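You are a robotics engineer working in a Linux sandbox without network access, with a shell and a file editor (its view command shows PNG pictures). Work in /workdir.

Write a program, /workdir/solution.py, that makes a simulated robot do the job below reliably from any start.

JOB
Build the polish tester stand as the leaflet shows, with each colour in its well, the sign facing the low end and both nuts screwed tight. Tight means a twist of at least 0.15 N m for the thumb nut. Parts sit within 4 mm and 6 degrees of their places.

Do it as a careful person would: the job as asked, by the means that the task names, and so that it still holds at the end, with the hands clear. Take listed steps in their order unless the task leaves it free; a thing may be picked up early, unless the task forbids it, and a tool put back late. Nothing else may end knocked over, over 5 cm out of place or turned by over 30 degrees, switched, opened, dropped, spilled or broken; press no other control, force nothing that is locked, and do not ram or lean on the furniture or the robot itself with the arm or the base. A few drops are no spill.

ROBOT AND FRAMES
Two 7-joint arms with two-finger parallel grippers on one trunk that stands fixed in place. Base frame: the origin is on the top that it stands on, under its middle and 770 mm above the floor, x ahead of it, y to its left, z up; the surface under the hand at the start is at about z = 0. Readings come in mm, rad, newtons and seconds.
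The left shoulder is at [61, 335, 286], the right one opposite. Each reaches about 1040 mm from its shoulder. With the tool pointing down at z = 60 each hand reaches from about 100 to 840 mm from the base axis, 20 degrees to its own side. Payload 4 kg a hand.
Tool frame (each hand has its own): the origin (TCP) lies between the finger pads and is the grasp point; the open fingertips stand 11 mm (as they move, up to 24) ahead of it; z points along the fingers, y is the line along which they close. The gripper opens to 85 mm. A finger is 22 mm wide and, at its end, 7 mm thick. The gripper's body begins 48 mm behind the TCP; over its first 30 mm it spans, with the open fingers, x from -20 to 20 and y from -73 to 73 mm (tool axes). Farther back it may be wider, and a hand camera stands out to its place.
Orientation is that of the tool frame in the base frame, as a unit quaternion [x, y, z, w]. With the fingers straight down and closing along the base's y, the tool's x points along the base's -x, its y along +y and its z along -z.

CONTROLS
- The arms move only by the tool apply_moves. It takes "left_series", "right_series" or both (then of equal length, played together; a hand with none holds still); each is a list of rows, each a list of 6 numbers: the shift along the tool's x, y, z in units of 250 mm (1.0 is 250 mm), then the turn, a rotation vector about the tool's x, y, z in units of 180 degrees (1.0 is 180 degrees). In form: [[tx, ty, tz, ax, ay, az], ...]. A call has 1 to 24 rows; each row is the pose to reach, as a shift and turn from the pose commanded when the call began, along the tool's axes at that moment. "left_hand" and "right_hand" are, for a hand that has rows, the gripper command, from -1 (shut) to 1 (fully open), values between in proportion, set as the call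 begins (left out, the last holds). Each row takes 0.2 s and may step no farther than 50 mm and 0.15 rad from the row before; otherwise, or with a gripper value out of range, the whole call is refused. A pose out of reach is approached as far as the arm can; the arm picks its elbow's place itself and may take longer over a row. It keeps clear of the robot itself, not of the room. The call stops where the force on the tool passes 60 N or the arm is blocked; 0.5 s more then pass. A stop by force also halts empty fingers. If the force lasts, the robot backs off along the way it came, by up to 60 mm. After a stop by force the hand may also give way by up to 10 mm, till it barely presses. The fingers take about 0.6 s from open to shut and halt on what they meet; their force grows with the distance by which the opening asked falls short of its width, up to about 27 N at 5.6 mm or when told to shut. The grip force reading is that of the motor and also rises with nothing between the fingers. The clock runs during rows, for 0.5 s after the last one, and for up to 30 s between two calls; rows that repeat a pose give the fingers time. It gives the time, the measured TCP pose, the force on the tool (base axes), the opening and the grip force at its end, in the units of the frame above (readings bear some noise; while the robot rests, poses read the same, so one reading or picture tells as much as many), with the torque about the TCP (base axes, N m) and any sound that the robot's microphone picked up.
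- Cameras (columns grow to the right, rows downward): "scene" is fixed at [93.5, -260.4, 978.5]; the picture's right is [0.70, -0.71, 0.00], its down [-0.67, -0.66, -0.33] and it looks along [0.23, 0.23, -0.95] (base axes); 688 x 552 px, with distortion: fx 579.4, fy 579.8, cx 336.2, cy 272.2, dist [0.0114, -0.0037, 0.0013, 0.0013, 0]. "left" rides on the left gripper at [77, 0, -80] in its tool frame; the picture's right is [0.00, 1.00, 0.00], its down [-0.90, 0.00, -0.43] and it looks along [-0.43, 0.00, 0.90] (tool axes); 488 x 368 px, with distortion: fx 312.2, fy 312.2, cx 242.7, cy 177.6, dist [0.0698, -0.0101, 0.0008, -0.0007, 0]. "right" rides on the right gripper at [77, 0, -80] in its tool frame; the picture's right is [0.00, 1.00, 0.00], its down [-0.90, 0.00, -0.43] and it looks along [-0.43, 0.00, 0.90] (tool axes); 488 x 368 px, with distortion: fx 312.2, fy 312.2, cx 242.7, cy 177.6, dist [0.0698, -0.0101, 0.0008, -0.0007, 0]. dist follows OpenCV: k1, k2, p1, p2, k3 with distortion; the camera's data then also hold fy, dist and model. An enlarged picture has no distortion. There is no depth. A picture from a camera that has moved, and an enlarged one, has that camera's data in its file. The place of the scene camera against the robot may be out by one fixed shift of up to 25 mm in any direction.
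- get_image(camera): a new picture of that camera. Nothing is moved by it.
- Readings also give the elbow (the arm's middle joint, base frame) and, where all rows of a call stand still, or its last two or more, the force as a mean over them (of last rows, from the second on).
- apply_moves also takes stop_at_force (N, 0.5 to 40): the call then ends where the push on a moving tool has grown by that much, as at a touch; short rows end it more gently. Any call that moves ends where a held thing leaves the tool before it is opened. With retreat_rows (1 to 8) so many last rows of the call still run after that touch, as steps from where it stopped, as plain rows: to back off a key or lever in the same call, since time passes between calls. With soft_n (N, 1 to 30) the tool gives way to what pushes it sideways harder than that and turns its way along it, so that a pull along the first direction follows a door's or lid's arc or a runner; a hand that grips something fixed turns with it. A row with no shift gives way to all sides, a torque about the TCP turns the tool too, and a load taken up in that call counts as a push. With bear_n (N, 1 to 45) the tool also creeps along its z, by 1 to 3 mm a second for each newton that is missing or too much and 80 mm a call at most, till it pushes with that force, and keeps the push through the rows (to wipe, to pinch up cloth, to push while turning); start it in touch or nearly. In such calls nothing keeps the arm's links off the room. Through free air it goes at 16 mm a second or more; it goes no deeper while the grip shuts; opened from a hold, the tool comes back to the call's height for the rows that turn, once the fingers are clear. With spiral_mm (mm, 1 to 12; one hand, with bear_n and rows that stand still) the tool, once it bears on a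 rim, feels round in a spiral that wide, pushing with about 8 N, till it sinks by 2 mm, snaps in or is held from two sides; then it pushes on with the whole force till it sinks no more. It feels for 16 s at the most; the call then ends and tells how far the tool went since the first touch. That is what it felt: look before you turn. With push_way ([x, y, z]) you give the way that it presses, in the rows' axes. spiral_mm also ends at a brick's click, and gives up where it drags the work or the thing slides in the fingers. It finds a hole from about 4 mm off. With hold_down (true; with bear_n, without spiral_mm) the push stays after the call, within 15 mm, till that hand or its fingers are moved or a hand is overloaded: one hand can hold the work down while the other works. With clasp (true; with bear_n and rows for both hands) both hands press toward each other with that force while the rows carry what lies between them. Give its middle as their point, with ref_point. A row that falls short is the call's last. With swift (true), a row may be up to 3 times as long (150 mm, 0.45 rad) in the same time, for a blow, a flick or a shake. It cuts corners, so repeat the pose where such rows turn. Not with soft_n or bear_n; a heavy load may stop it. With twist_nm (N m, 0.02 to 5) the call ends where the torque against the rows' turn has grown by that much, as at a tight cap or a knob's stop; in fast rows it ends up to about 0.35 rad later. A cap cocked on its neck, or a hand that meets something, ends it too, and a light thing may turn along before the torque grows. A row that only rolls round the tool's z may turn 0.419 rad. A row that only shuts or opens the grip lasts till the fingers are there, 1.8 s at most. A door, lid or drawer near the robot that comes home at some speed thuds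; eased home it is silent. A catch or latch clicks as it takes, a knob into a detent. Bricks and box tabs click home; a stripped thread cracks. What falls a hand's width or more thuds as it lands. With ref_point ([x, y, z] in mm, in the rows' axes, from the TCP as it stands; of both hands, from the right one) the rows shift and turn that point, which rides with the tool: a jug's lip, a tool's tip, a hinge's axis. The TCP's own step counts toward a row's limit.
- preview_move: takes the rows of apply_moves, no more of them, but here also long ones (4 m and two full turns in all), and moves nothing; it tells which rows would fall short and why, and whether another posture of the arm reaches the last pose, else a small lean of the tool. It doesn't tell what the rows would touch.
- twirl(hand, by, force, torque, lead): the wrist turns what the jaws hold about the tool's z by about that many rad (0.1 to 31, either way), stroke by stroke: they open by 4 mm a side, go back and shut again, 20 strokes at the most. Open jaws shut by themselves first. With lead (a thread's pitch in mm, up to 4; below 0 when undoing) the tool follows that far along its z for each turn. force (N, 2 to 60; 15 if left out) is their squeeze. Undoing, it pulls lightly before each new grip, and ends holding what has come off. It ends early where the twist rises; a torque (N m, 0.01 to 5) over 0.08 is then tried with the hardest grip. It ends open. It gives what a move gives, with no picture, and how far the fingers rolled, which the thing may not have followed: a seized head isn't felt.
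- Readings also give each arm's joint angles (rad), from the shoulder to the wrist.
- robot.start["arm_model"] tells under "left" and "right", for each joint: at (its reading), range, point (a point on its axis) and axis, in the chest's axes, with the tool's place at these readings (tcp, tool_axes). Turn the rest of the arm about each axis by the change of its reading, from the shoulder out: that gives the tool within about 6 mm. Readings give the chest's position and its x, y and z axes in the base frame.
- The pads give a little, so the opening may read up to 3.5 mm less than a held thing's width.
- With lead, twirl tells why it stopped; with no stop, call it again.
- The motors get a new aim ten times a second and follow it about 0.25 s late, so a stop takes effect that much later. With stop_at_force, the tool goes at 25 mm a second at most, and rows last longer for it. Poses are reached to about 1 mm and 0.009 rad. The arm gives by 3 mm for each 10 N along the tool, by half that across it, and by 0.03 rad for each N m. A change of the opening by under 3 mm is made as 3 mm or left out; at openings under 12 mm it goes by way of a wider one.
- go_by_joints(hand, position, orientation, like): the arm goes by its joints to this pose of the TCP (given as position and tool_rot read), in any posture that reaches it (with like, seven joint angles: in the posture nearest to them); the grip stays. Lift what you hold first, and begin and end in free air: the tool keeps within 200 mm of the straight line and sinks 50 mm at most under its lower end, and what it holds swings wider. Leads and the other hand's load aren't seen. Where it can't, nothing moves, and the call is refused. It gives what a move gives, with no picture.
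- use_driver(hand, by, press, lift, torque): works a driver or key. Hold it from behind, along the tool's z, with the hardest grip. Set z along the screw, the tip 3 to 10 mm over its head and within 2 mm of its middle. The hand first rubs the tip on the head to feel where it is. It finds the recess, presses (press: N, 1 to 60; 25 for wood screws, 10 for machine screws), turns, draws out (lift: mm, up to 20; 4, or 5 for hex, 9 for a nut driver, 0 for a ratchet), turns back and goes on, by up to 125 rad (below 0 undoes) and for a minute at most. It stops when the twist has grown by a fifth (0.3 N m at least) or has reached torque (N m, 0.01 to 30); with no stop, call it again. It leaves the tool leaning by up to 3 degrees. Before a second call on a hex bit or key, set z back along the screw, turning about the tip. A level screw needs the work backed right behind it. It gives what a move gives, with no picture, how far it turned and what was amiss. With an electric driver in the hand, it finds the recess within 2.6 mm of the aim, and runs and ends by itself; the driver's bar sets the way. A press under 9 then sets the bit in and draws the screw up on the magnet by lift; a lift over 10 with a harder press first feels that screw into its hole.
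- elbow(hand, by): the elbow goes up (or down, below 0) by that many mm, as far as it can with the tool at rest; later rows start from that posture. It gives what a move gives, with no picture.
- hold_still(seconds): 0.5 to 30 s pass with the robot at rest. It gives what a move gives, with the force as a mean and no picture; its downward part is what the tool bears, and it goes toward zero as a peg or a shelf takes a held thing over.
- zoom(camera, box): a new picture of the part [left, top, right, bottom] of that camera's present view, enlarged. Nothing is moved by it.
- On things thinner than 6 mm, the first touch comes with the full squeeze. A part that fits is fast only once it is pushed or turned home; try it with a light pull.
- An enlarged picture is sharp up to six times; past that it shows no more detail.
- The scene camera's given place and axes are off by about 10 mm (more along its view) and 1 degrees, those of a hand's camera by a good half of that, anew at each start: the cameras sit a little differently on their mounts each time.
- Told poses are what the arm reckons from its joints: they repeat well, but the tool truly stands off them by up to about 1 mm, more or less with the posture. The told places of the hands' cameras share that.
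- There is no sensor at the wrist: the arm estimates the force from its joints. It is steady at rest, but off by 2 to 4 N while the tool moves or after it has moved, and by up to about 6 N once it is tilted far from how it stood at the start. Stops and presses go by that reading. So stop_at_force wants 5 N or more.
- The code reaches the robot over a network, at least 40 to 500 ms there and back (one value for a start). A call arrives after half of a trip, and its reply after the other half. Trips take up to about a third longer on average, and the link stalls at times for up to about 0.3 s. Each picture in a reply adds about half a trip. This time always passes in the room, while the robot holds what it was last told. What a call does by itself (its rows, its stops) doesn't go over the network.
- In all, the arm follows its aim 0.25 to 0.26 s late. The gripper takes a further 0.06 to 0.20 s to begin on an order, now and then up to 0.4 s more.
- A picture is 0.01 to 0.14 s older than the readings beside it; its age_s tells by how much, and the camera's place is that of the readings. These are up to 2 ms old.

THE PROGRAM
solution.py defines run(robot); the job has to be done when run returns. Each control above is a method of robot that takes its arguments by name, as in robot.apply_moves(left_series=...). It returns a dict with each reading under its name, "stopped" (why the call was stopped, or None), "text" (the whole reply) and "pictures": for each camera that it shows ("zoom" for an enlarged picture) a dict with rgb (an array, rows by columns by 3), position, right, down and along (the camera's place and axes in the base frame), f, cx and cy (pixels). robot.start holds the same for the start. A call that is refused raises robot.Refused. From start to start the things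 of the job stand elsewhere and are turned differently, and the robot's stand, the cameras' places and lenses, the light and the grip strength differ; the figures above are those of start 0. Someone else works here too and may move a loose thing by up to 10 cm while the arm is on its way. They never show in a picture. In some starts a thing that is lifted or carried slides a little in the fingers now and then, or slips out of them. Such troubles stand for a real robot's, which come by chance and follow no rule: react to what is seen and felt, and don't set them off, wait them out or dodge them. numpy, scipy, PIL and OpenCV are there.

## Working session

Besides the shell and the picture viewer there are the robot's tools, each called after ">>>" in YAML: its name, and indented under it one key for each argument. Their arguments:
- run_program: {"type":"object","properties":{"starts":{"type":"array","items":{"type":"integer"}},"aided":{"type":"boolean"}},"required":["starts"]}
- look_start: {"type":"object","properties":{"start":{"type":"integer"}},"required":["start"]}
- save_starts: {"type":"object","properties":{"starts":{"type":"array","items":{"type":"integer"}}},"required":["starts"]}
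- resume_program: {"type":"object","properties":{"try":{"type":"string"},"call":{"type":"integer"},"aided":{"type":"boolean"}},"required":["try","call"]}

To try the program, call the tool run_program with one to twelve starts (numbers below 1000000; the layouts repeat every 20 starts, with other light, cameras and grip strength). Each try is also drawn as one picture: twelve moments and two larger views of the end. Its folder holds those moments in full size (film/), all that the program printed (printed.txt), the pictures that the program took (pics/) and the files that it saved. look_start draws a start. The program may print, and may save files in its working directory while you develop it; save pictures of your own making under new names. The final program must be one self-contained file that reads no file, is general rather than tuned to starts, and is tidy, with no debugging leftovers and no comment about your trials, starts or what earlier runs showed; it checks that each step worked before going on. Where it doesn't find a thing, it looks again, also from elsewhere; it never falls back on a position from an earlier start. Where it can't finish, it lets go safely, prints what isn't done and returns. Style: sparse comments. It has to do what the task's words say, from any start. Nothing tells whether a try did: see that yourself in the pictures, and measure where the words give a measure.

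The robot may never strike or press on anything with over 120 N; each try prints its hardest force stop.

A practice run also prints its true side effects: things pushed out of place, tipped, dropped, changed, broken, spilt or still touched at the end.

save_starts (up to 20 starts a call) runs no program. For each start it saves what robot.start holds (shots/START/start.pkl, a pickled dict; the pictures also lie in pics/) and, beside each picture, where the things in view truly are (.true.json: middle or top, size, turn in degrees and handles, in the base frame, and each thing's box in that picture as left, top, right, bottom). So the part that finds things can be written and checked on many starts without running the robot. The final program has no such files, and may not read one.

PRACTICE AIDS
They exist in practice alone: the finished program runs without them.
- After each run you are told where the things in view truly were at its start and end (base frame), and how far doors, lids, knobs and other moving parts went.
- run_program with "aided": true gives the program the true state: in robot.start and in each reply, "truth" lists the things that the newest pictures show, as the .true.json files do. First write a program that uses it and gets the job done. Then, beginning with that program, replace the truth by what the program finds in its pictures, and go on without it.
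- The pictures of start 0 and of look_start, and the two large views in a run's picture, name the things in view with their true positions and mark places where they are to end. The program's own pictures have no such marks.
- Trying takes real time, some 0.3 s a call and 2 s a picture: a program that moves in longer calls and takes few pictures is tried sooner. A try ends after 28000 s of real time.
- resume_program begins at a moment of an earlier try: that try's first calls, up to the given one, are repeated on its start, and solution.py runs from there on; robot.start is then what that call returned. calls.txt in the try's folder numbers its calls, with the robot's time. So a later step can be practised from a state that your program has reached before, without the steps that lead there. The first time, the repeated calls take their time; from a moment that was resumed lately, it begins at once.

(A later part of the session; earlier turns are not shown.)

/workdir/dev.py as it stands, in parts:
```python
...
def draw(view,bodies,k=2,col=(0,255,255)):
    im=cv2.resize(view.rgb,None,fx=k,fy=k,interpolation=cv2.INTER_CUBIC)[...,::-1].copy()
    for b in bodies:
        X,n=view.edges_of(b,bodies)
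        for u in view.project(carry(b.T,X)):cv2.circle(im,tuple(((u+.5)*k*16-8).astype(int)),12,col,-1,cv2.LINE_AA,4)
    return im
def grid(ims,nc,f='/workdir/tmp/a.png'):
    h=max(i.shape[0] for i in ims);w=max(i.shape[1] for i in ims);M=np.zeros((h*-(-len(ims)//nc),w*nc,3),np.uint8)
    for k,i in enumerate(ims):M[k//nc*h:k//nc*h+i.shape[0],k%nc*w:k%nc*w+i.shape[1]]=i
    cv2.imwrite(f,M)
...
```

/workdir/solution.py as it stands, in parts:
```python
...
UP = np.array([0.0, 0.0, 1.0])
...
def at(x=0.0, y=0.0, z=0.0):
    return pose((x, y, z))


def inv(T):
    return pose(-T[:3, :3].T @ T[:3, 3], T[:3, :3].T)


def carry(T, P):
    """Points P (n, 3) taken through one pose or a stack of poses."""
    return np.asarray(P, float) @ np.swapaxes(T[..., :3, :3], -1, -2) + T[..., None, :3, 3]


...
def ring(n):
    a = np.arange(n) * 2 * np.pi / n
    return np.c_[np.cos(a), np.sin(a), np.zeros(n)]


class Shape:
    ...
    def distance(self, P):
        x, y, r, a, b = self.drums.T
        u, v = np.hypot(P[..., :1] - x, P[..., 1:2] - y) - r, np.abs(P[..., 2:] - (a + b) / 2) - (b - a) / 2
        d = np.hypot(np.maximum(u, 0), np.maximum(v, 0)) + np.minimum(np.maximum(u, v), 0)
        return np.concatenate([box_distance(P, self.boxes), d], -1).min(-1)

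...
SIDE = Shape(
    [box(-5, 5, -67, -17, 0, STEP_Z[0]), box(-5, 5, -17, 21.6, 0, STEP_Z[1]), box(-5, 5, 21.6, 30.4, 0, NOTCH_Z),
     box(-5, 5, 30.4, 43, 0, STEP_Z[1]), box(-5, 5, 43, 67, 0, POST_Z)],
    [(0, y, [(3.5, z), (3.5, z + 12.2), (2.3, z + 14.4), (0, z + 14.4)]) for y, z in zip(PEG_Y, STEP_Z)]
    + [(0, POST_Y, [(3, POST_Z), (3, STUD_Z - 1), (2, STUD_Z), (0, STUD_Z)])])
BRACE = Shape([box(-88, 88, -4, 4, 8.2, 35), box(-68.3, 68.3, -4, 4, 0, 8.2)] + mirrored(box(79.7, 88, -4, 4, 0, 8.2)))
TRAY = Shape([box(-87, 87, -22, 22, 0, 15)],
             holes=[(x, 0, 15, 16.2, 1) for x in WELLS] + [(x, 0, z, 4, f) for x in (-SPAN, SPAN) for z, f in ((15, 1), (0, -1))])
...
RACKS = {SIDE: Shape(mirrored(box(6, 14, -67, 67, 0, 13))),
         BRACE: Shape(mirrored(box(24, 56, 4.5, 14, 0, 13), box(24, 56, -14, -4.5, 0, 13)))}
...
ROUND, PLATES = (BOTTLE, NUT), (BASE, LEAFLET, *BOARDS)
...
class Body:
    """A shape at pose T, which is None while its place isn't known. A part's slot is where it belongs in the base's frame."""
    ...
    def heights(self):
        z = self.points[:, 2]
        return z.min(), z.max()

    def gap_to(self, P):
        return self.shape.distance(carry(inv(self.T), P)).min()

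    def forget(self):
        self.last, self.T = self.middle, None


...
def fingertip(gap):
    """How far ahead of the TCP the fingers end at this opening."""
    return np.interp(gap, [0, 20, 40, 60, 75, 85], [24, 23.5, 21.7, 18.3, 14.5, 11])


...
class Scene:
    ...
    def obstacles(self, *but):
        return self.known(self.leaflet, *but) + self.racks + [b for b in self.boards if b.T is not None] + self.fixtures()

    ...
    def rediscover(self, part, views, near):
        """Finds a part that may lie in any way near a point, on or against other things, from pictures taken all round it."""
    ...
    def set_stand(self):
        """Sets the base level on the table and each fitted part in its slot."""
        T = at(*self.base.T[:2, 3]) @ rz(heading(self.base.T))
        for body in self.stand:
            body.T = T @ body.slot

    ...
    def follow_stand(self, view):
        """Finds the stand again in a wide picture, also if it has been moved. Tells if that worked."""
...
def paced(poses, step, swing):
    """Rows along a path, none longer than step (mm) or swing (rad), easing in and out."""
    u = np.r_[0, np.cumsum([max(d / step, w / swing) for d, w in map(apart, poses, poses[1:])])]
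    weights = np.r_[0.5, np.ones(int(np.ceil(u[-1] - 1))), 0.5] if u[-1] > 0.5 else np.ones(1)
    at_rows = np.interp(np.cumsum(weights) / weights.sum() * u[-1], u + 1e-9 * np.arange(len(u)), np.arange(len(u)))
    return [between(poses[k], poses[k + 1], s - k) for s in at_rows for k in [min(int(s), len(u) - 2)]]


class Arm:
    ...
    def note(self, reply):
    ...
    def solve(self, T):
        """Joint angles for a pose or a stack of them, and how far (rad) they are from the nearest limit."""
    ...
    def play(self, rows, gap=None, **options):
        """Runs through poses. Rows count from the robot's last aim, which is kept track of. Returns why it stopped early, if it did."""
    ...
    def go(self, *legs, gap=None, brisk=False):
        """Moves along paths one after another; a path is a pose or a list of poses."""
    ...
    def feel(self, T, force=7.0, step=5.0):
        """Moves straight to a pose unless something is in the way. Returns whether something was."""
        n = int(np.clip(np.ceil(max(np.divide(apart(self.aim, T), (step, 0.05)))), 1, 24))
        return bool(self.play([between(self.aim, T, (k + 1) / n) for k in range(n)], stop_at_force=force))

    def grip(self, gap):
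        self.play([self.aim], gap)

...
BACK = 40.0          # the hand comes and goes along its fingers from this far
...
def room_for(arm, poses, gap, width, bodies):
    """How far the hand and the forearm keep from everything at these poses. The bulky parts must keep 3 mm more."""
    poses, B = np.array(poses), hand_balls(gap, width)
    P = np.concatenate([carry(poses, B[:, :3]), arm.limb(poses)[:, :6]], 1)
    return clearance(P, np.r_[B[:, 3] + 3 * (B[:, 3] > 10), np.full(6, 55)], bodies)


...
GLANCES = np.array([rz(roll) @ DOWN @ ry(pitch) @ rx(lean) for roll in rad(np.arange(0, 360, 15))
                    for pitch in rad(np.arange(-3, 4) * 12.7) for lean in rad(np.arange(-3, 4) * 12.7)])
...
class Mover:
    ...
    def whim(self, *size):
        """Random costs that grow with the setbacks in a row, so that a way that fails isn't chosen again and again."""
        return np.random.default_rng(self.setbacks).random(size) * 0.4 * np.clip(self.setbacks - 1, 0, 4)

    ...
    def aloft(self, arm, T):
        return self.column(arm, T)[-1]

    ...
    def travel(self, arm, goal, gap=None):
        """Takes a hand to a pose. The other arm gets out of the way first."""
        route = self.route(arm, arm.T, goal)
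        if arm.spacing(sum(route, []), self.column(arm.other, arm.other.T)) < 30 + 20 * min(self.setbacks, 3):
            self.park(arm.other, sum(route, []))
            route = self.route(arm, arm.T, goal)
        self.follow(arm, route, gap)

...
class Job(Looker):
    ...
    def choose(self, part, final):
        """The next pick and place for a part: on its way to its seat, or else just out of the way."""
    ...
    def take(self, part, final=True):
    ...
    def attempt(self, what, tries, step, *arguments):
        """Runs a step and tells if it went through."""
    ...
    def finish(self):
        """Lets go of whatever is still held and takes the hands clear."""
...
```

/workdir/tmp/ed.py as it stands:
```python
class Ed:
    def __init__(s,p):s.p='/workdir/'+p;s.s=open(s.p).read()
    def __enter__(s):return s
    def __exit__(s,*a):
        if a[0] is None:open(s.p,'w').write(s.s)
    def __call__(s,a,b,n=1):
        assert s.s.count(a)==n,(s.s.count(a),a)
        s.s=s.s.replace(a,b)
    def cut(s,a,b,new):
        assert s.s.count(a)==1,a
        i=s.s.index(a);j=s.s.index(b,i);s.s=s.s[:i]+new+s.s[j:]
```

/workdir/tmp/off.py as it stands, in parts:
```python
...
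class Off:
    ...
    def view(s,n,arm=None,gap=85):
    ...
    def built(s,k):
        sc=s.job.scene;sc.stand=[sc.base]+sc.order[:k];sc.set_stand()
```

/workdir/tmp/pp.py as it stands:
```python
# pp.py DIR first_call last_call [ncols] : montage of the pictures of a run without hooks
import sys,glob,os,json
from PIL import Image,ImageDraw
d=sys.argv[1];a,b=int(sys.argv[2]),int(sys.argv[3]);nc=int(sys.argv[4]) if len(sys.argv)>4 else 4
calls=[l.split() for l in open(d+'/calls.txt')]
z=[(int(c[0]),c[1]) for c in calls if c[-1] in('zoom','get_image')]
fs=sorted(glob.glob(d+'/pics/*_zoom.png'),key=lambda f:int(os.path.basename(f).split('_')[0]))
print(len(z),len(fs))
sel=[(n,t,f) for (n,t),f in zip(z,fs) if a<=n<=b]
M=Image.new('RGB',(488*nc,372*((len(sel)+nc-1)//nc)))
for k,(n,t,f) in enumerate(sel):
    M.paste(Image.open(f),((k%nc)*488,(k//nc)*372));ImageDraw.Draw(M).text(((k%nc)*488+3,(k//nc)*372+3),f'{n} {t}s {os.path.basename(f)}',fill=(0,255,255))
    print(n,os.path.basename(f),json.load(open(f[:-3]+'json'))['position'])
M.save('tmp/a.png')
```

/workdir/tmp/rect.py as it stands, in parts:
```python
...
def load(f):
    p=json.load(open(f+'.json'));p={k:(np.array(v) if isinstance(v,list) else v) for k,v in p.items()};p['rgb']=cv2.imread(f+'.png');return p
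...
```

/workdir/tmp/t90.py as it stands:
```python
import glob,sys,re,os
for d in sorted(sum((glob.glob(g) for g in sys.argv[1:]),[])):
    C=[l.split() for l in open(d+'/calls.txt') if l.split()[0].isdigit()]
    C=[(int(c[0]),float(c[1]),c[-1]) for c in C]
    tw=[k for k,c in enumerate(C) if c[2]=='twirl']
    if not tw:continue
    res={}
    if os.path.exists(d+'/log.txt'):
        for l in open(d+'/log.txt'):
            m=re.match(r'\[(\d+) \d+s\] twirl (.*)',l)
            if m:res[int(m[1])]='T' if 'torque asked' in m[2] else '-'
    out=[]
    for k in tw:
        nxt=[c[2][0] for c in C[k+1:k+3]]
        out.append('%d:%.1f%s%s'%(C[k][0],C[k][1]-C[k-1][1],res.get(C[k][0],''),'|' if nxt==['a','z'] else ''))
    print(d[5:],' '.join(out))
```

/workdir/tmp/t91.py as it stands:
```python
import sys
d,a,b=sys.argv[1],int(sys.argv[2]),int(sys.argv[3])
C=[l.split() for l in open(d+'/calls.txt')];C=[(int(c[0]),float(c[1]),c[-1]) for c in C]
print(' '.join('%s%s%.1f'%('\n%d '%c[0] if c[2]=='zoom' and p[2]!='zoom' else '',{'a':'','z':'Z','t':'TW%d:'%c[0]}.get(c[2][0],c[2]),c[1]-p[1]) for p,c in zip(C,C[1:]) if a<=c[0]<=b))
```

```bash
cd /workdir
cat > tmp/chk036.py <<'E'
import numpy as np
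D={240:[(332,14,-18),(262,36,99,-18),(402,-9,99,-18),(318,-26,56,-18),(335,23,90,-18),(340,38,64,-18),(349,66,192,-18),(275,-11,88),(318,-27,88),(362,-40,88),(292,35,122),(335,22,122),(377,8,122),(279,88,182),(419,43,182)],
242:[(317,45,156),(384,15,99,156),(250,74,99,156),(335,83,56,156),(314,35,90,-24),(306,20,64,-24),(294,-5,192,156),(376,66,88),(335,85,88),(295,102,88),(355,17,122),(315,35,122),(274,53,122),(227,24,182),(362,-36,182)],
243:[(349,-138,-3),(275,-135,99,-3),(423,-142,99,-3),(346,-182,56,-3),(349,-130,90,177),(350,-113,64,177),(351,-84,192,-2),(301,-181,88),(345,-183,88),(391,-185,88),(303,-128,122),(349,-131,122),(394,-133,122),(426,-87,182),(277,-80,182)],
244:[(335,-133,-162),(405,-110,99,-162),(264,-155,99,-162),(321,-92,56,18),(337,-142,90,-162),(342,-158,64,-162),(350,-186,192,-162),(363,-78,88),(320,-94,88),(278,-106,88),(379,-129,122),(337,-142,122),(294,-155,122),(422,-162,182),(281,-208,182)],
245:[(328,93,-63),(294,159,99,-63),(361,28,99,-63),(289,74,56,117),(334,98,90,117),(350,105,64,-63),(376,117,192,-62),(269,115,88),(289,75,88),(309,34,88),(314,137,122),(336,97,122),(354,58,122),(410,53,182),(343,184,182)],
249:[(228,-95,8),(155,-104,99,8),(301,-85,99,8),(234,-138,56,8),(226,-87,90,-172),(224,-69,64,-172),(220,-40,192,8),(190,-143,88),(234,-139,88),(279,-132,88),(182,-93,122),(225,-87,122),(271,-82,122),(293,-31,182),(147,-50,182)],
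251:[(333,-106,-77),(316,-33,99,-77),(350,-177,99,-77),(292,-114,56,-77),(343,-102,90,103),(359,-99,64,-77),(386,-94,192,-77),(282,-71,88),(291,-115,88),(303,-158,88),(331,-60,122),(342,-104,122),(352,-148,122),(404,-165,182),(370,-21,182)],
253:[(313,47,91),(314,-27,99,91),(311,121,99,91),(356,48,56,-89),(304,46,90,-89),(286,47,64,91),(257,47,192,91),(358,2,88),(355,49,88),(355,91,88),(306,1,122),(303,46,122),(303,90,122),(259,-28,182),(256,120,182)],
256:[(345,96,-112),(373,164,99,-112),(317,27,99,-112),(306,112,56,68),(353,92,90,68),(369,85,64,68),(396,74,192,-112),(324,153,88),(306,112,88),(288,70,88),(369,134,122),(354,93,122),(336,49,122),(368,6,182),(424,143,182)],
257:[(303,31,162),(373,7,99,162),(233,54,99,162),(317,71,56,-19),(301,21,90,-19),(295,6,64,-19),(286,-21,192,161),(360,55,88),(317,71,88),(276,86,88),(344,6,122),(302,21,122),(259,36,122),(356,-45,182),(216,2,182)],
259:[(286,-120,-14),(214,-103,99,-14),(357,-139,99,-14),(275,-163,56,-14),(287,-113,90,166),(292,-96,64,166),(299,-68,192,-14),(231,-154,88),(275,-163,88),(319,-175,88),(242,-103,122),(286,-114,122),(330,-124,122),(228,-49,182),(371,-85,182)]}
E
sed -n '/^N=/,$p' tmp/chk028.py >> tmp/chk036.py; python3 tmp/chk036.py; python3 tmp/t90.py 'runs/036*'; python3 tmp/t91.py runs/036_start246 125 275 | head -40; python3 tmp/pp.py runs/036_start246 255 275 4 | head -12
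```

```text
240 worst (2.2, 'R') yaw 0.0 True
242 worst (2.7, 'P') yaw 0.0 True
243 worst (2.7, 'O') yaw 1.0 True
244 worst (2.6, 'O') yaw 0.0 True
245 worst (2.6, 'P') yaw 1.0 True
249 worst (2.2, 'P') yaw 0.0 True
251 worst (2.3, 'high') yaw 0.0 True
253 worst (1.8, 'Y') yaw 0.0 True
256 worst (2.2, 'R') yaw 0.0 True
257 worst (3.1, 'R') yaw 1.0 True
259 worst (3.6, 'G') yaw 0.0 True
036_start240 476:14.8 486:15.4 491:15.1 499:11.7| 580:6.0 611:6.0 636:6.1 653:7.3 665:15.2|
036_start242 398:6.2 437:6.2 454:12.6| 519:5.9 570:12.1|
036_start243 482:7.4 495:6.8 509:12.4| 637:7.4 650:6.8 661:12.1|
036_start244 457:13.6| 564:12.2|
036_start245 474:13.3| 572:14.4|
036_start249 415:6.0 434:6.4 473:6.1 481:12.0| 604:7.2 609:12.1|
036_start251 456:14.7 468:14.7 473:15.7 478:15.0 483:14.6| 605:7.4 610:11.9|
036_start253 472:7.0 486:15.8| 655:7.4 660:7.0 665:7.0 670:12.2|
036_start256 462:16.3 475:11.7| 576:16.2 581:11.7|
036_start257 384:6.1 450:13.2| 639:12.2|
036_start259 482:7.2 487:6.6 502:6.6 507:6.6 512:11.5| 648:7.0 653:7.2 661:11.8|
1.2 3.1 
127 Z0.0 4.1 4.0 
130 Z0.0 1.2 1.8 1.6 1.1 5.0 
136 Z0.1 2.3 2.0 
139 Z0.0 Z0.2 2.3 5.0 
143 Z0.1 Z0.1 1.4 1.2 
147 Z0.0 Z0.2 4.9 
150 Z0.0 3.5 
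152 Z0.0 1.2 1.7 1.7 1.1 4.6 1.1 1.6 
160 Z0.0 3.7 1.7 
163 Z0.1 1.8 3.1 
166 Z0.1 5.2 
168 Z0.0 22.3 
170 Z0.1 2.4 
172 Z0.0 3.0 
174 Z0.1 go_by_joints3.2 7.6 
177 Z0.1 7.2 
179 Z0.1 1.9 1.9 
182 Z0.1 2.9 3.1 
185 Z0.0 elbow2.8 4.8 
188 Z0.0 22.9 elbow3.4 2.6 
192 Z0.0 2.2 
194 Z0.0 2.9 
196 Z0.0 3.7 
198 Z0.0 elbow24.0 go_by_joints6.7 5.3 0.8 2.9 
204 Z0.0 1.8 
206 Z0.1 2.3 
208 Z0.1 3.6 
210 Z0.0 24.5 
212 Z0.1 1.9 
214 Z0.1 2.1 2.1 
217 Z0.1 2.1 2.7 
220 Z0.0 go_by_joints25.6 2.0 
223 Z0.0 2.0 
225 Z0.1 2.0 2.2 
228 Z0.0 2.4 
230 Z0.0 27.3 2.7 
233 Z0.1 2.2 
235 Z0.1 1.4 3.2 
238 Z0.1 1.3 3.5 
99 99
255 295_zoom.png [215.9, -36.8, 427.3]
258 298_zoom.png [478.8, -42.6, 357.9]
261 301_zoom.png [97.1, 126.4, 365.2]
264 304_zoom.png [102.9, -178.6, 367.3]
266 307_zoom.png [286.8, -36.8, 427.3]
268 309_zoom.png [454.7, 16.8, 371.8]
271 312_zoom.png [139.1, 87.0, 396.9]
273 314_zoom.png [121.9, -207.9, 357.0]
```

View /workdir/tmp/a.png

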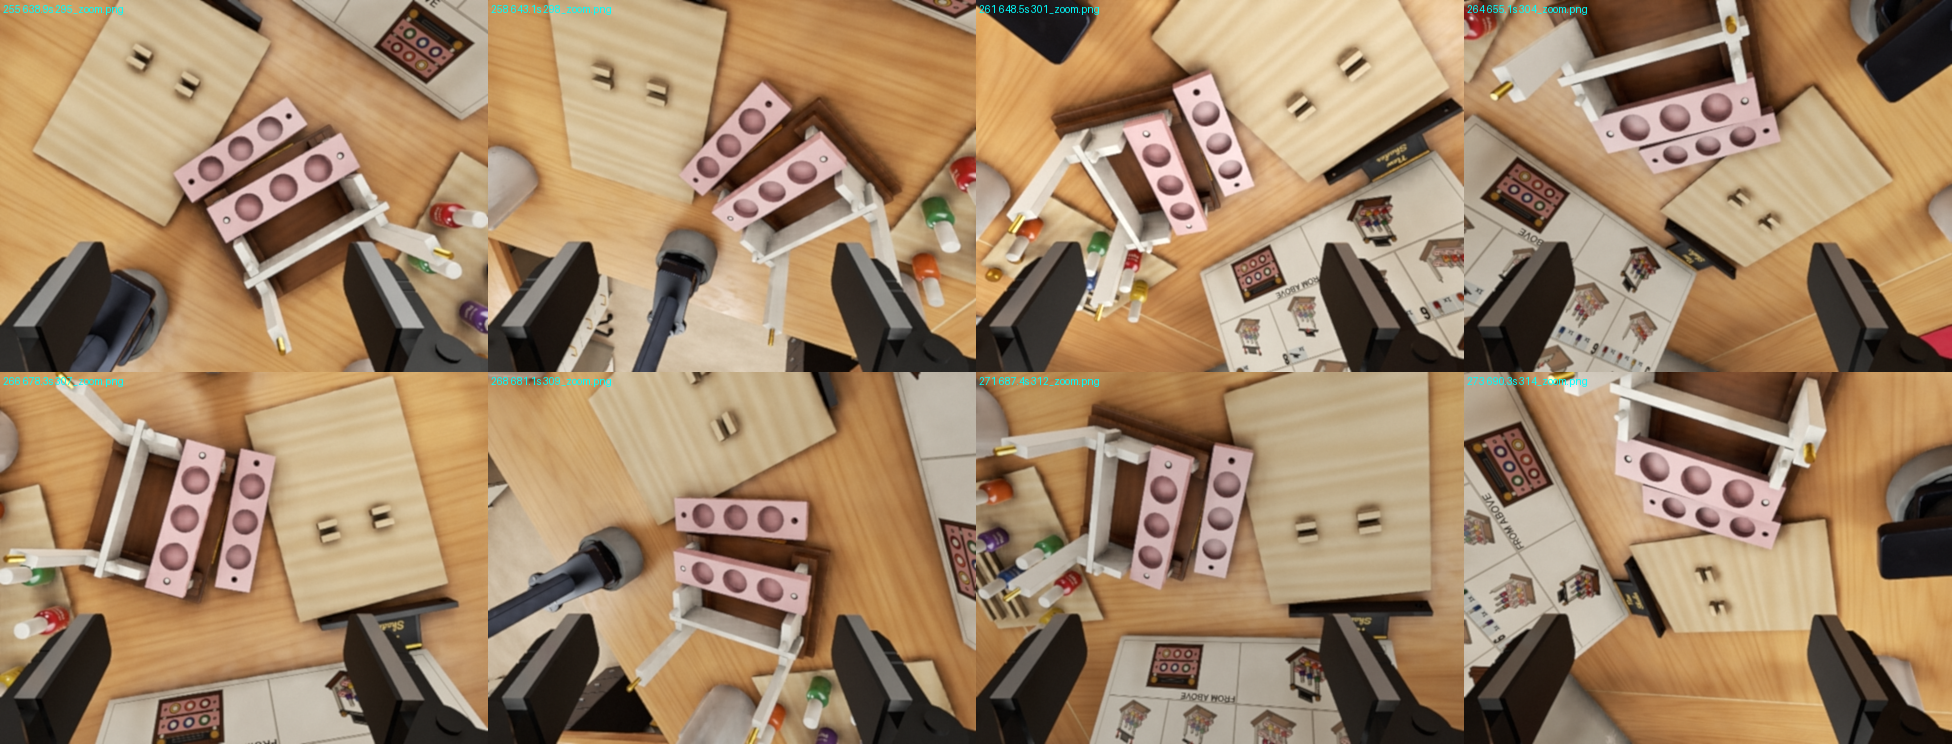

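>>> save_starts:
  starts: [246]

```text
shots/246: start.pkl, pics/000_scene.true.json, pics/000_right.true.json, pics/000_left.true.json
```

```bash
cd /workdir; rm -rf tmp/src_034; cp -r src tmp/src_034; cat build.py
f=$(grep -l "def fit_load" src/*.py); python3 - "$f" <<'E'
import sys
exec(open('tmp/ed.py').read())
with Ed(sys.argv[1]) as r:
    r('''    # ---- fitting parts
''','''    def way_out(self, part):
        """How a part could be drawn into open room: the arm, its pose with the shut fingertips on the part, and the shift. Or None."""
        things, points = self.scene.obstacles(part), part.points
        gaps = lambda shift: np.array([b.gap_to(points + shift) for b in things])
        least, tall = np.minimum(gaps(0), 4) - 1, np.array([b not in self.scene.boards for b in things])
        shifts = [far * d for far in (25, 45) for d in ring(24) if all((gaps(s * far * d) > least).all() for s in (0.1, 0.25, 0.5, 0.75, 1))]
        shifts.sort(key=lambda shift: 20 * self.whim(len(DRAWS))[0] * shift[0] / 45 - gaps(shift)[tall].min())
        plumb = part.middle + np.outer(np.arange(30, -1, -1), UP)
        top = plumb[np.argmax(part.shape.distance(carry(inv(part.T), plumb)) < 0.5)]
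        tools = at(*top) @ DRAWS @ at(z=-fingertip(0))
        for shift in shifts[:4]:
            for T in tools:
                poses = np.array([at(*s * shift) @ P for s in (0, 1) for P in (T, T @ at(z=-BACK), at(z=60) @ T)])
                for arm in self.arms:
                    if arm.solve(poses)[1].min() > 0.1 and room_for(arm, poses, 0.0, 0.0, things) > 5:
                        return arm, T, shift
        return None

    def drag(self, part):
        """Draws a flat part that no hand can take away from what hems it in."""
        way = None if part.shape in ROUND or part.heights[1] > 50 else self.way_out(part)
        if way:
            arm, T, shift = way
            self.travel(arm, T @ at(z=-BACK), 0)
            if arm.feel(T @ at(z=20), 6.0, 2.5) and arm.T[2, 3] < T[2, 3] + 6:
                arm.play(paced([arm.aim, at(*shift) @ arm.aim], 5, 0.1), bear_n=6)
                arm.aim = arm.T
            arm.go(arm.T @ at(z=-BACK))
            self.travel(arm, self.aloft(arm, arm.T))
            arm.grip(85)

    # ---- fitting parts
''')
    r('shifts.sort(key=lambda shift: 20 * self.whim(len(DRAWS))[0] * shift[0] / 45 - gaps(shift)[tall].min())',
      'shifts.sort(key=lambda shift: np.diff(self.whim(4))[:2] @ shift[:2] / 4 - gaps(shift)[tall].min())')
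    r('tools = at(*top) @ DRAWS @ at(z=-fingertip(0))','tools = at(*top) @ GLANCES[np.argsort(GLANCES[:, 2, 2])[:600]] @ at(z=-fingertip(0))')
    r('''            return self.take(neighbour, final=False) if neighbour else hemmed.forget()
''','''            if neighbour:
                return self.take(neighbour, final=False)
            if self.setbacks > 2:
                self.drag(hemmed)
            return hemmed.forget()
''')
E
cat > tmp/t100.py <<'E'
exec(open('/workdir/tmp/off.py').read())
o=Off('/workdir/runs/036_start246');o.built(4);job=o.job;sc=job.scene;tray=sc.order[4]
views=[o.view(n) for n in (266,268,271,273)];print([v.arm.hand for v in views])
sc.follow_stand(views[0]);print(sc.base.middle)
sc.rediscover(tray,views,np.array([251,-22,30.]));print(tray.middle,tray.T[:3,:3],tray.heights,np.round(carry(inv(sc.base.T)@tray.T,[(x,y,0) for x in(-87,87) for y in(-22,22)])))
pickle.dump((sc.base.T,tray.T),open('/workdir/tmp/s246.pkl','wb'))
for k in (3,4,5,6):
    job.setbacks=k;t=time.time();arm,T,shift=job.way_out(tray);print(k,arm.hand,T[:3,3],T[:3,2],T[:3,1],shift,round(time.time()-t,1))
job.setbacks=3;arm,T,shift=job.way_out(tray);T0=tray.T;tray.T=at(*shift)@tray.T
t=time.time();leg=job.choose(tray,True);print('after',leg.arm.hand,leg.final,time.time()-t)
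grid([draw(v,[Body(TRAY,T0),tray],1) for v in views],4)
E
python3 tmp/t100.py
```

```text
# build.py final | dev [key=value ...] [resume=runs/DIR:steps_done]
import sys,glob,pickle,base64,zlib,cv2
src=''.join(open(f).read() for f in sorted(glob.glob('/workdir/src/*.py')))
def items(f):
    f=open(f,'rb')
    while True:
        try:yield pickle.load(f)
        except EOFError:return
if sys.argv[1]=='dev':
    cfg=dict(a.split('=') for a in sys.argv[2:]);res=None
    if 'resume' in cfg:
        d,k=cfg.pop('resume').split(':');start=next(items(d+'/rec.pkl'))[0]
        for p in start['pictures'].values():p['rgb']=cv2.imdecode(p['rgb'],1).shape
        st=[s for s in items(d+'/states.pkl') if len(s['stand'])-1==int(k)][-1];start.pop('truth',0)
        res=base64.b64encode(zlib.compress(pickle.dumps((start,st)))).decode();print('resume at call',st['n'])
    src+='\nCONFIG=%r\nRESUME=%r\n'%({k:float(v) for k,v in cfg.items()},res)+open('/workdir/hooks.py').read()
open('/workdir/solution.py','w').write(src);compile(src,'s','exec')
['right', 'right', 'right', 'right']
[ 212.97 -123.43   13.84]
[251.26 -21.16  15.51] [[-0.9  -0.42  0.11]
 [ 0.43 -0.9   0.08]
 [ 0.07  0.12  0.99]] (np.float64(-0.20841642261068571), np.float64(31.225544508647317)) [[ -65. -136.   -0.]
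 [ -70.  -93.    5.]
 [ 108. -121.   11.]
 [ 103.  -77.   16.]]
3 left [251.26 -21.16  47.51] [-0. -0. -1.] [-0.97 -0.26  0.  ] [45.  0.  0.] 0.5
4 left [251.26 -21.16  47.51] [-0. -0. -1.] [-0.97 -0.26  0.  ] [45.  0.  0.] 0.5
5 left [251.26 -21.16  47.51] [-0. -0. -1.] [-0.97 -0.26  0.  ] [45.  0.  0.] 0.6
6 left [251.26 -21.16  47.51] [-0. -0. -1.] [-0.97 -0.26  0.  ] [45.  0.  0.] 0.6
after left True 0.21069574356079102
```

View /workdir/tmp/a.png

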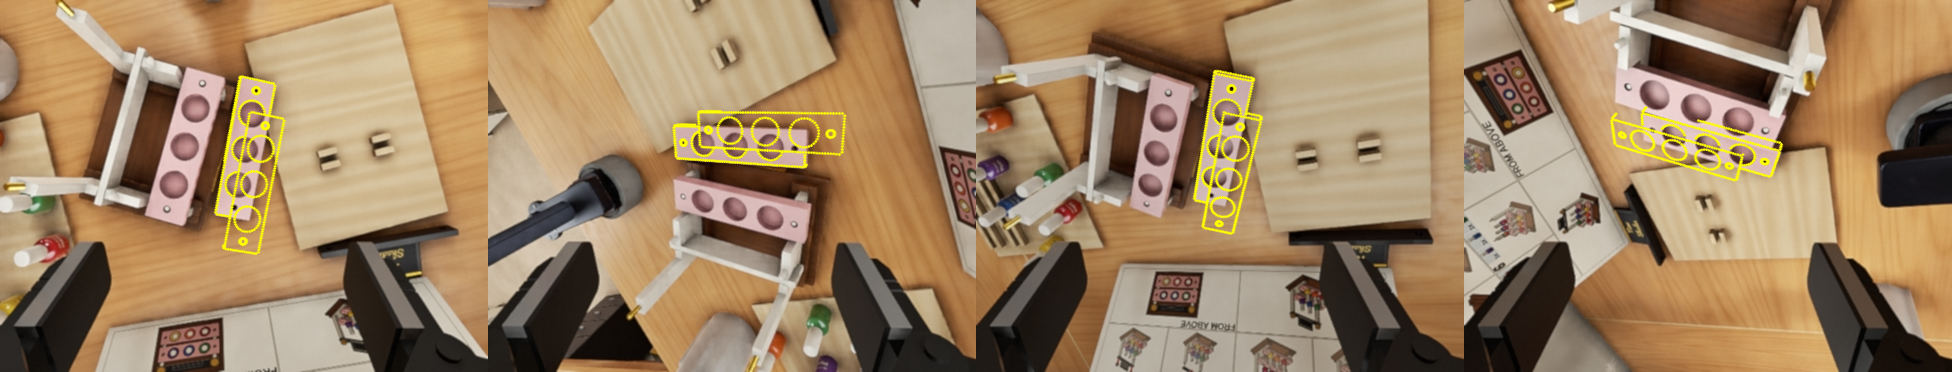

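```bash
cd /workdir; g=$(grep -l "^HOLDS" src/*.py); python3 - "$g" <<'E'
import sys
exec(open('tmp/ed.py').read())
with Ed(sys.argv[1]) as r:
    r('''TRAY: [((x, 0, 7.5), Y, 44, [5, 2], abs(x) / 60) for x in (0, -22, 22)] + [((x, 0, 7.5), UP, 15, [0], 1) for x in (-22, 22)],''',
      '''TRAY: [((x, 0, 7.5), Y, 44, [5, 2], abs(x) / 60) for x in (0, -22, 22)] + [((x, 0, 7.5), UP, 15, [0], 1) for x in (-22, 22)]
         + [((x, 0, 7.5), Y, 44, [-2], 2.5) for x in (0, -22, 22)],''')
E
cat > tmp/mk246.py <<'E'
import pickle,base64,zlib,glob,numpy as np
src=''.join(open(f).read() for f in sorted(glob.glob('/workdir/src/*.py')))
st=pickle.load(open('/workdir/shots/246/start.pkl','rb'));st.pop('truth',0)
for p in st['pictures'].values():p['rgb']=np.zeros(np.shape(p['rgb']),np.uint8)
blob=base64.b64encode(zlib.compress(pickle.dumps((st,pickle.load(open('/workdir/tmp/off_246.pkl','rb')),pickle.load(open('/workdir/tmp/s246.pkl','rb')))))).decode()
src+='''
import pickle,base64,zlib
class Proxy:
    def __init__(s,r,start):s.r,s.start=r,start
    def __getattr__(s,k):return getattr(s.r,k)
def run(robot):
    st,(A,B,K,bare),(base,trayT)=pickle.loads(zlib.decompress(base64.b64decode(%r)))
    job=Job(Proxy(robot,st));sc=job.scene;now=robot.hold_still(seconds=0.5)
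    for a,(m,w) in zip(job.arms,A):a.mount,a.wood=m,w;a.note(now)
    for b,T in zip([sc.base,sc.leaflet,*sc.boards,*sc.parts],B):b.T=T
    sc.racks=[Body(RACKS[SIDE if k else BRACE],T) for k,T in K];sc.bare=bare
    sc.base.T=base;sc.stand=[sc.base]+sc.order[:4];sc.set_stand();tray=sc.order[4];tray.T=trayT
    try:job.choose(tray,True);print('a grip exists before the draw')
    except Setback:print('no grip before the draw')
    play=Arm.play
    def loud(s,rows,gap=None,**o):
        why=play(s,rows,gap,**o)
        if s.gap<5:print('  ',s.hand,o,np.round(s.T[:3,3],1),s.force,why)
        return why
    Arm.play=loud
    job.hemmed,job.setbacks,tries=tray,3,Counter()
    while tray not in sc.stand and tries[tray]<10:
        job.attempt(tray,tries,job.advance,tray);print(tries[tray],None if tray.T is None else np.round(tray.middle))
    print('fitted',tray in sc.stand);job.finish()
'''%blob
open('/workdir/solution.py','w').write(src);compile(src,'s','exec')
E
python3 tmp/mk246.py; sed -n 158,168p runs/036_start246/calls.txt
```

```text
158 285.6 s apply_moves
159 287.2 s apply_moves
160 287.2 s zoom
161 290.9 s apply_moves
162 292.6 s apply_moves
163 292.7 s zoom
164 294.5 s apply_moves
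165 297.6 s apply_moves
166 297.7 s zoom
167 302.9 s apply_moves
168 302.9 s zoom
```

>>> resume_program:
  try: "036_start246"
  call: 163
  aided: false

```text
start 246: the program ran to its end; ended at 467 s after 62 calls; force stops 0; side effects: none; picture: runs/038_start246/film.png
truly, at the start (base frame, mm): tester stand base middle [211.0, -126.0, 14.0], turned 150.0 degrees; stepped side middle [305.0, -430.0, 93.0], turned -90.0 degrees; well tray middle [125.0, 155.0, 16.0], turned 71.0 degrees; stepped side middle [305.0, -485.0, 93.0], turned -90.0 degrees; well tray middle [218.0, 113.0, 16.0], turned -90.0 degrees; notched brace middle [288.0, 114.0, 26.0], turned -90.0 degrees; header sign middle [434.0, 123.0, 8.0], turned -94.0 degrees; red polish tester middle [311.0, -287.0, 44.0], turned -155.0 degrees; orange polish tester middle [154.0, -334.0, 44.0], turned 2.0 degrees; yellow polish tester middle [374.0, -353.0, 44.0], turned -157.0 degrees; green polish tester middle [249.0, -290.0, 44.0], turned -50.0 degrees; blue polish tester middle [286.0, -387.0, 44.0], turned -159.0 degrees; purple polish tester middle [220.0, -384.0, 44.0], turned -178.0 degrees; thumb nut middle [170.0, -425.0, 18.0], turned -90.0 degrees; thumb nut middle [164.0, -504.0, 18.0], turned -134.0 degrees; leaflet middle [547.0, -51.0, 133.0], turned -95.0 degrees
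truly, at the end (base frame, mm): tester stand base middle [212.0, -124.0, 14.0], turned 150.0 degrees; stepped side middle [276.0, -162.0, 99.0], turned 150.0 degrees; well tray middle [235.0, -87.0, 56.0], turned -30.0 degrees; stepped side middle [148.0, -87.0, 99.0], turned 150.0 degrees; well tray middle [208.0, -132.0, 90.0], turned 150.0 degrees; notched brace middle [199.0, -147.0, 64.0], turned -30.0 degrees; header sign middle [434.0, 123.0, 8.0], turned -94.0 degrees; red polish tester middle [311.0, -287.0, 44.0], turned -155.0 degrees; orange polish tester middle [154.0, -334.0, 44.0], turned 2.0 degrees; yellow polish tester middle [374.0, -353.0, 44.0], turned -157.0 degrees; green polish tester middle [249.0, -290.0, 44.0], turned -50.0 degrees; blue polish tester middle [286.0, -387.0, 44.0], turned -159.0 degrees; purple polish tester middle [220.0, -384.0, 44.0], turned -178.0 degrees; thumb nut middle [170.0, -425.0, 18.0], turned -90.0 degrees; thumb nut middle [164.0, -504.0, 18.0], turned -134.0 degrees; stand parts board middle [254.0, 114.0, 10.0], turned -90.0 degrees
a grip exists before the draw
   left {} [250.6 -20.8  86.6] [ 0.9 -0.8  1. ] None
   left {'stop_at_force': 6.0} [250.4 -20.5  34. ] [-0.6  0.1  1.9] stopped in row 24 (left hand): the force on the tool changed by as much as was asked; the commanded pose now lies on the row's line, as far along as the tool got
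   left {'bear_n': 6} [295.6 -21.7  33.8] [-3.8 -0.6  6.3] None
   left {} [295.7 -20.1  71.4] [-0.3 -1.3 -0.2] None
   left {} [294.8 -20.  238.1] [-1.2 -0.4 -0.7] None
1 None
2 [296. -22.  13.]
tray: there is no way to take it
3 [297. -23.  13.]
   left {} [295.9 -22.8  85.4] [-0.1 -0.7  0.2] None
   left {'stop_at_force': 6.0} [296.  -23.5  33.6] [1.5 0.2 1.9] stopped in row 22 (left hand): the force on the tool changed by as much as was asked; the commanded pose now lies on the row's line, as far along as the tool got
   left {'bear_n': 6} [319.9 -31.2  33.1] [-2.3  0.3  6.5] None
   left {} [320.1 -29.8  70.6] [-1.3 -1.7 -1.3] None
   left {} [320.7 -28.5 237.6] [ 0.2  0.3 -1.4] None
4 None
5 [321. -29.  12.]
6 [321. -29.  43.]
7 [ 209. -132.   90.]
fitted True
```

```bash
cd /workdir; python3 build.py final; diff tmp/solution_034.py solution.py; grep -c "pickle\|base64\|open(" solution.py; cp solution.py tmp/solution_039.py
```

```text
1381c1381,1382
<          TRAY: [((x, 0, 7.5), Y, 44, [5, 2], abs(x) / 60) for x in (0, -22, 22)] + [((x, 0, 7.5), UP, 15, [0], 1) for x in (-22, 22)],
---
>          TRAY: [((x, 0, 7.5), Y, 44, [5, 2], abs(x) / 60) for x in (0, -22, 22)] + [((x, 0, 7.5), UP, 15, [0], 1) for x in (-22, 22)]
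>          + [((x, 0, 7.5), Y, 44, [-2], 2.5) for x in (0, -22, 22)],
1933a1935,1965
>     def way_out(self, part):
>         """How a part could be drawn into open room: the arm, its pose with the shut fingertips on the part, and the shift. Or None."""
>         things, points = self.scene.obstacles(part), part.points
>         gaps = lambda shift: np.array([b.gap_to(points + shift) for b in things])
>         least, tall = np.minimum(gaps(0), 4) - 1, np.array([b not in self.scene.boards for b in things])
>         shifts = [far * d for far in (25, 45) for d in ring(24) if all((gaps(s * far * d) > least).all() for s in (0.1, 0.25, 0.5, 0.75, 1))]
>         shifts.sort(key=lambda shift: np.diff(self.whim(4))[:2] @ shift[:2] / 4 - gaps(shift)[tall].min())
>         plumb = part.middle + np.outer(np.arange(30, -1, -1), UP)
>         top = plumb[np.argmax(part.shape.distance(carry(inv(part.T), plumb)) < 0.5)]
>         tools = at(*top) @ GLANCES[np.argsort(GLANCES[:, 2, 2])[:600]] @ at(z=-fingertip(0))
>         for shift in shifts[:4]:
>             for T in tools:
>                 poses = np.array([at(*s * shift) @ P for s in (0, 1) for P in (T, T @ at(z=-BACK), at(z=60) @ T)])
>                 for arm in self.arms:
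>                     if arm.solve(poses)[1].min() > 0.1 and room_for(arm, poses, 0.0, 0.0, things) > 5:
>                         return arm, T, shift
>         return None
> 
>     def drag(self, part):
>         """Draws a flat part that no hand can take away from what hems it in."""
>         way = None if part.shape in ROUND or part.heights[1] > 50 else self.way_out(part)
>         if way:
>             arm, T, shift = way
>             self.travel(arm, T @ at(z=-BACK), 0)
>             if arm.feel(T @ at(z=20), 6.0, 2.5) and arm.T[2, 3] < T[2, 3] + 6:
>                 arm.play(paced([arm.aim, at(*shift) @ arm.aim], 5, 0.1), bear_n=6)
>                 arm.aim = arm.T
>             arm.go(arm.T @ at(z=-BACK))
>             self.travel(arm, self.aloft(arm, arm.T))
>             arm.grip(85)
> 
2074c2106,2110
<             return self.take(neighbour, final=False) if neighbour else hemmed.forget()
---
>             if neighbour:
>                 return self.take(neighbour, final=False)
>             if self.setbacks > 2:
>                 self.drag(hemmed)
>             return hemmed.forget()
0
```

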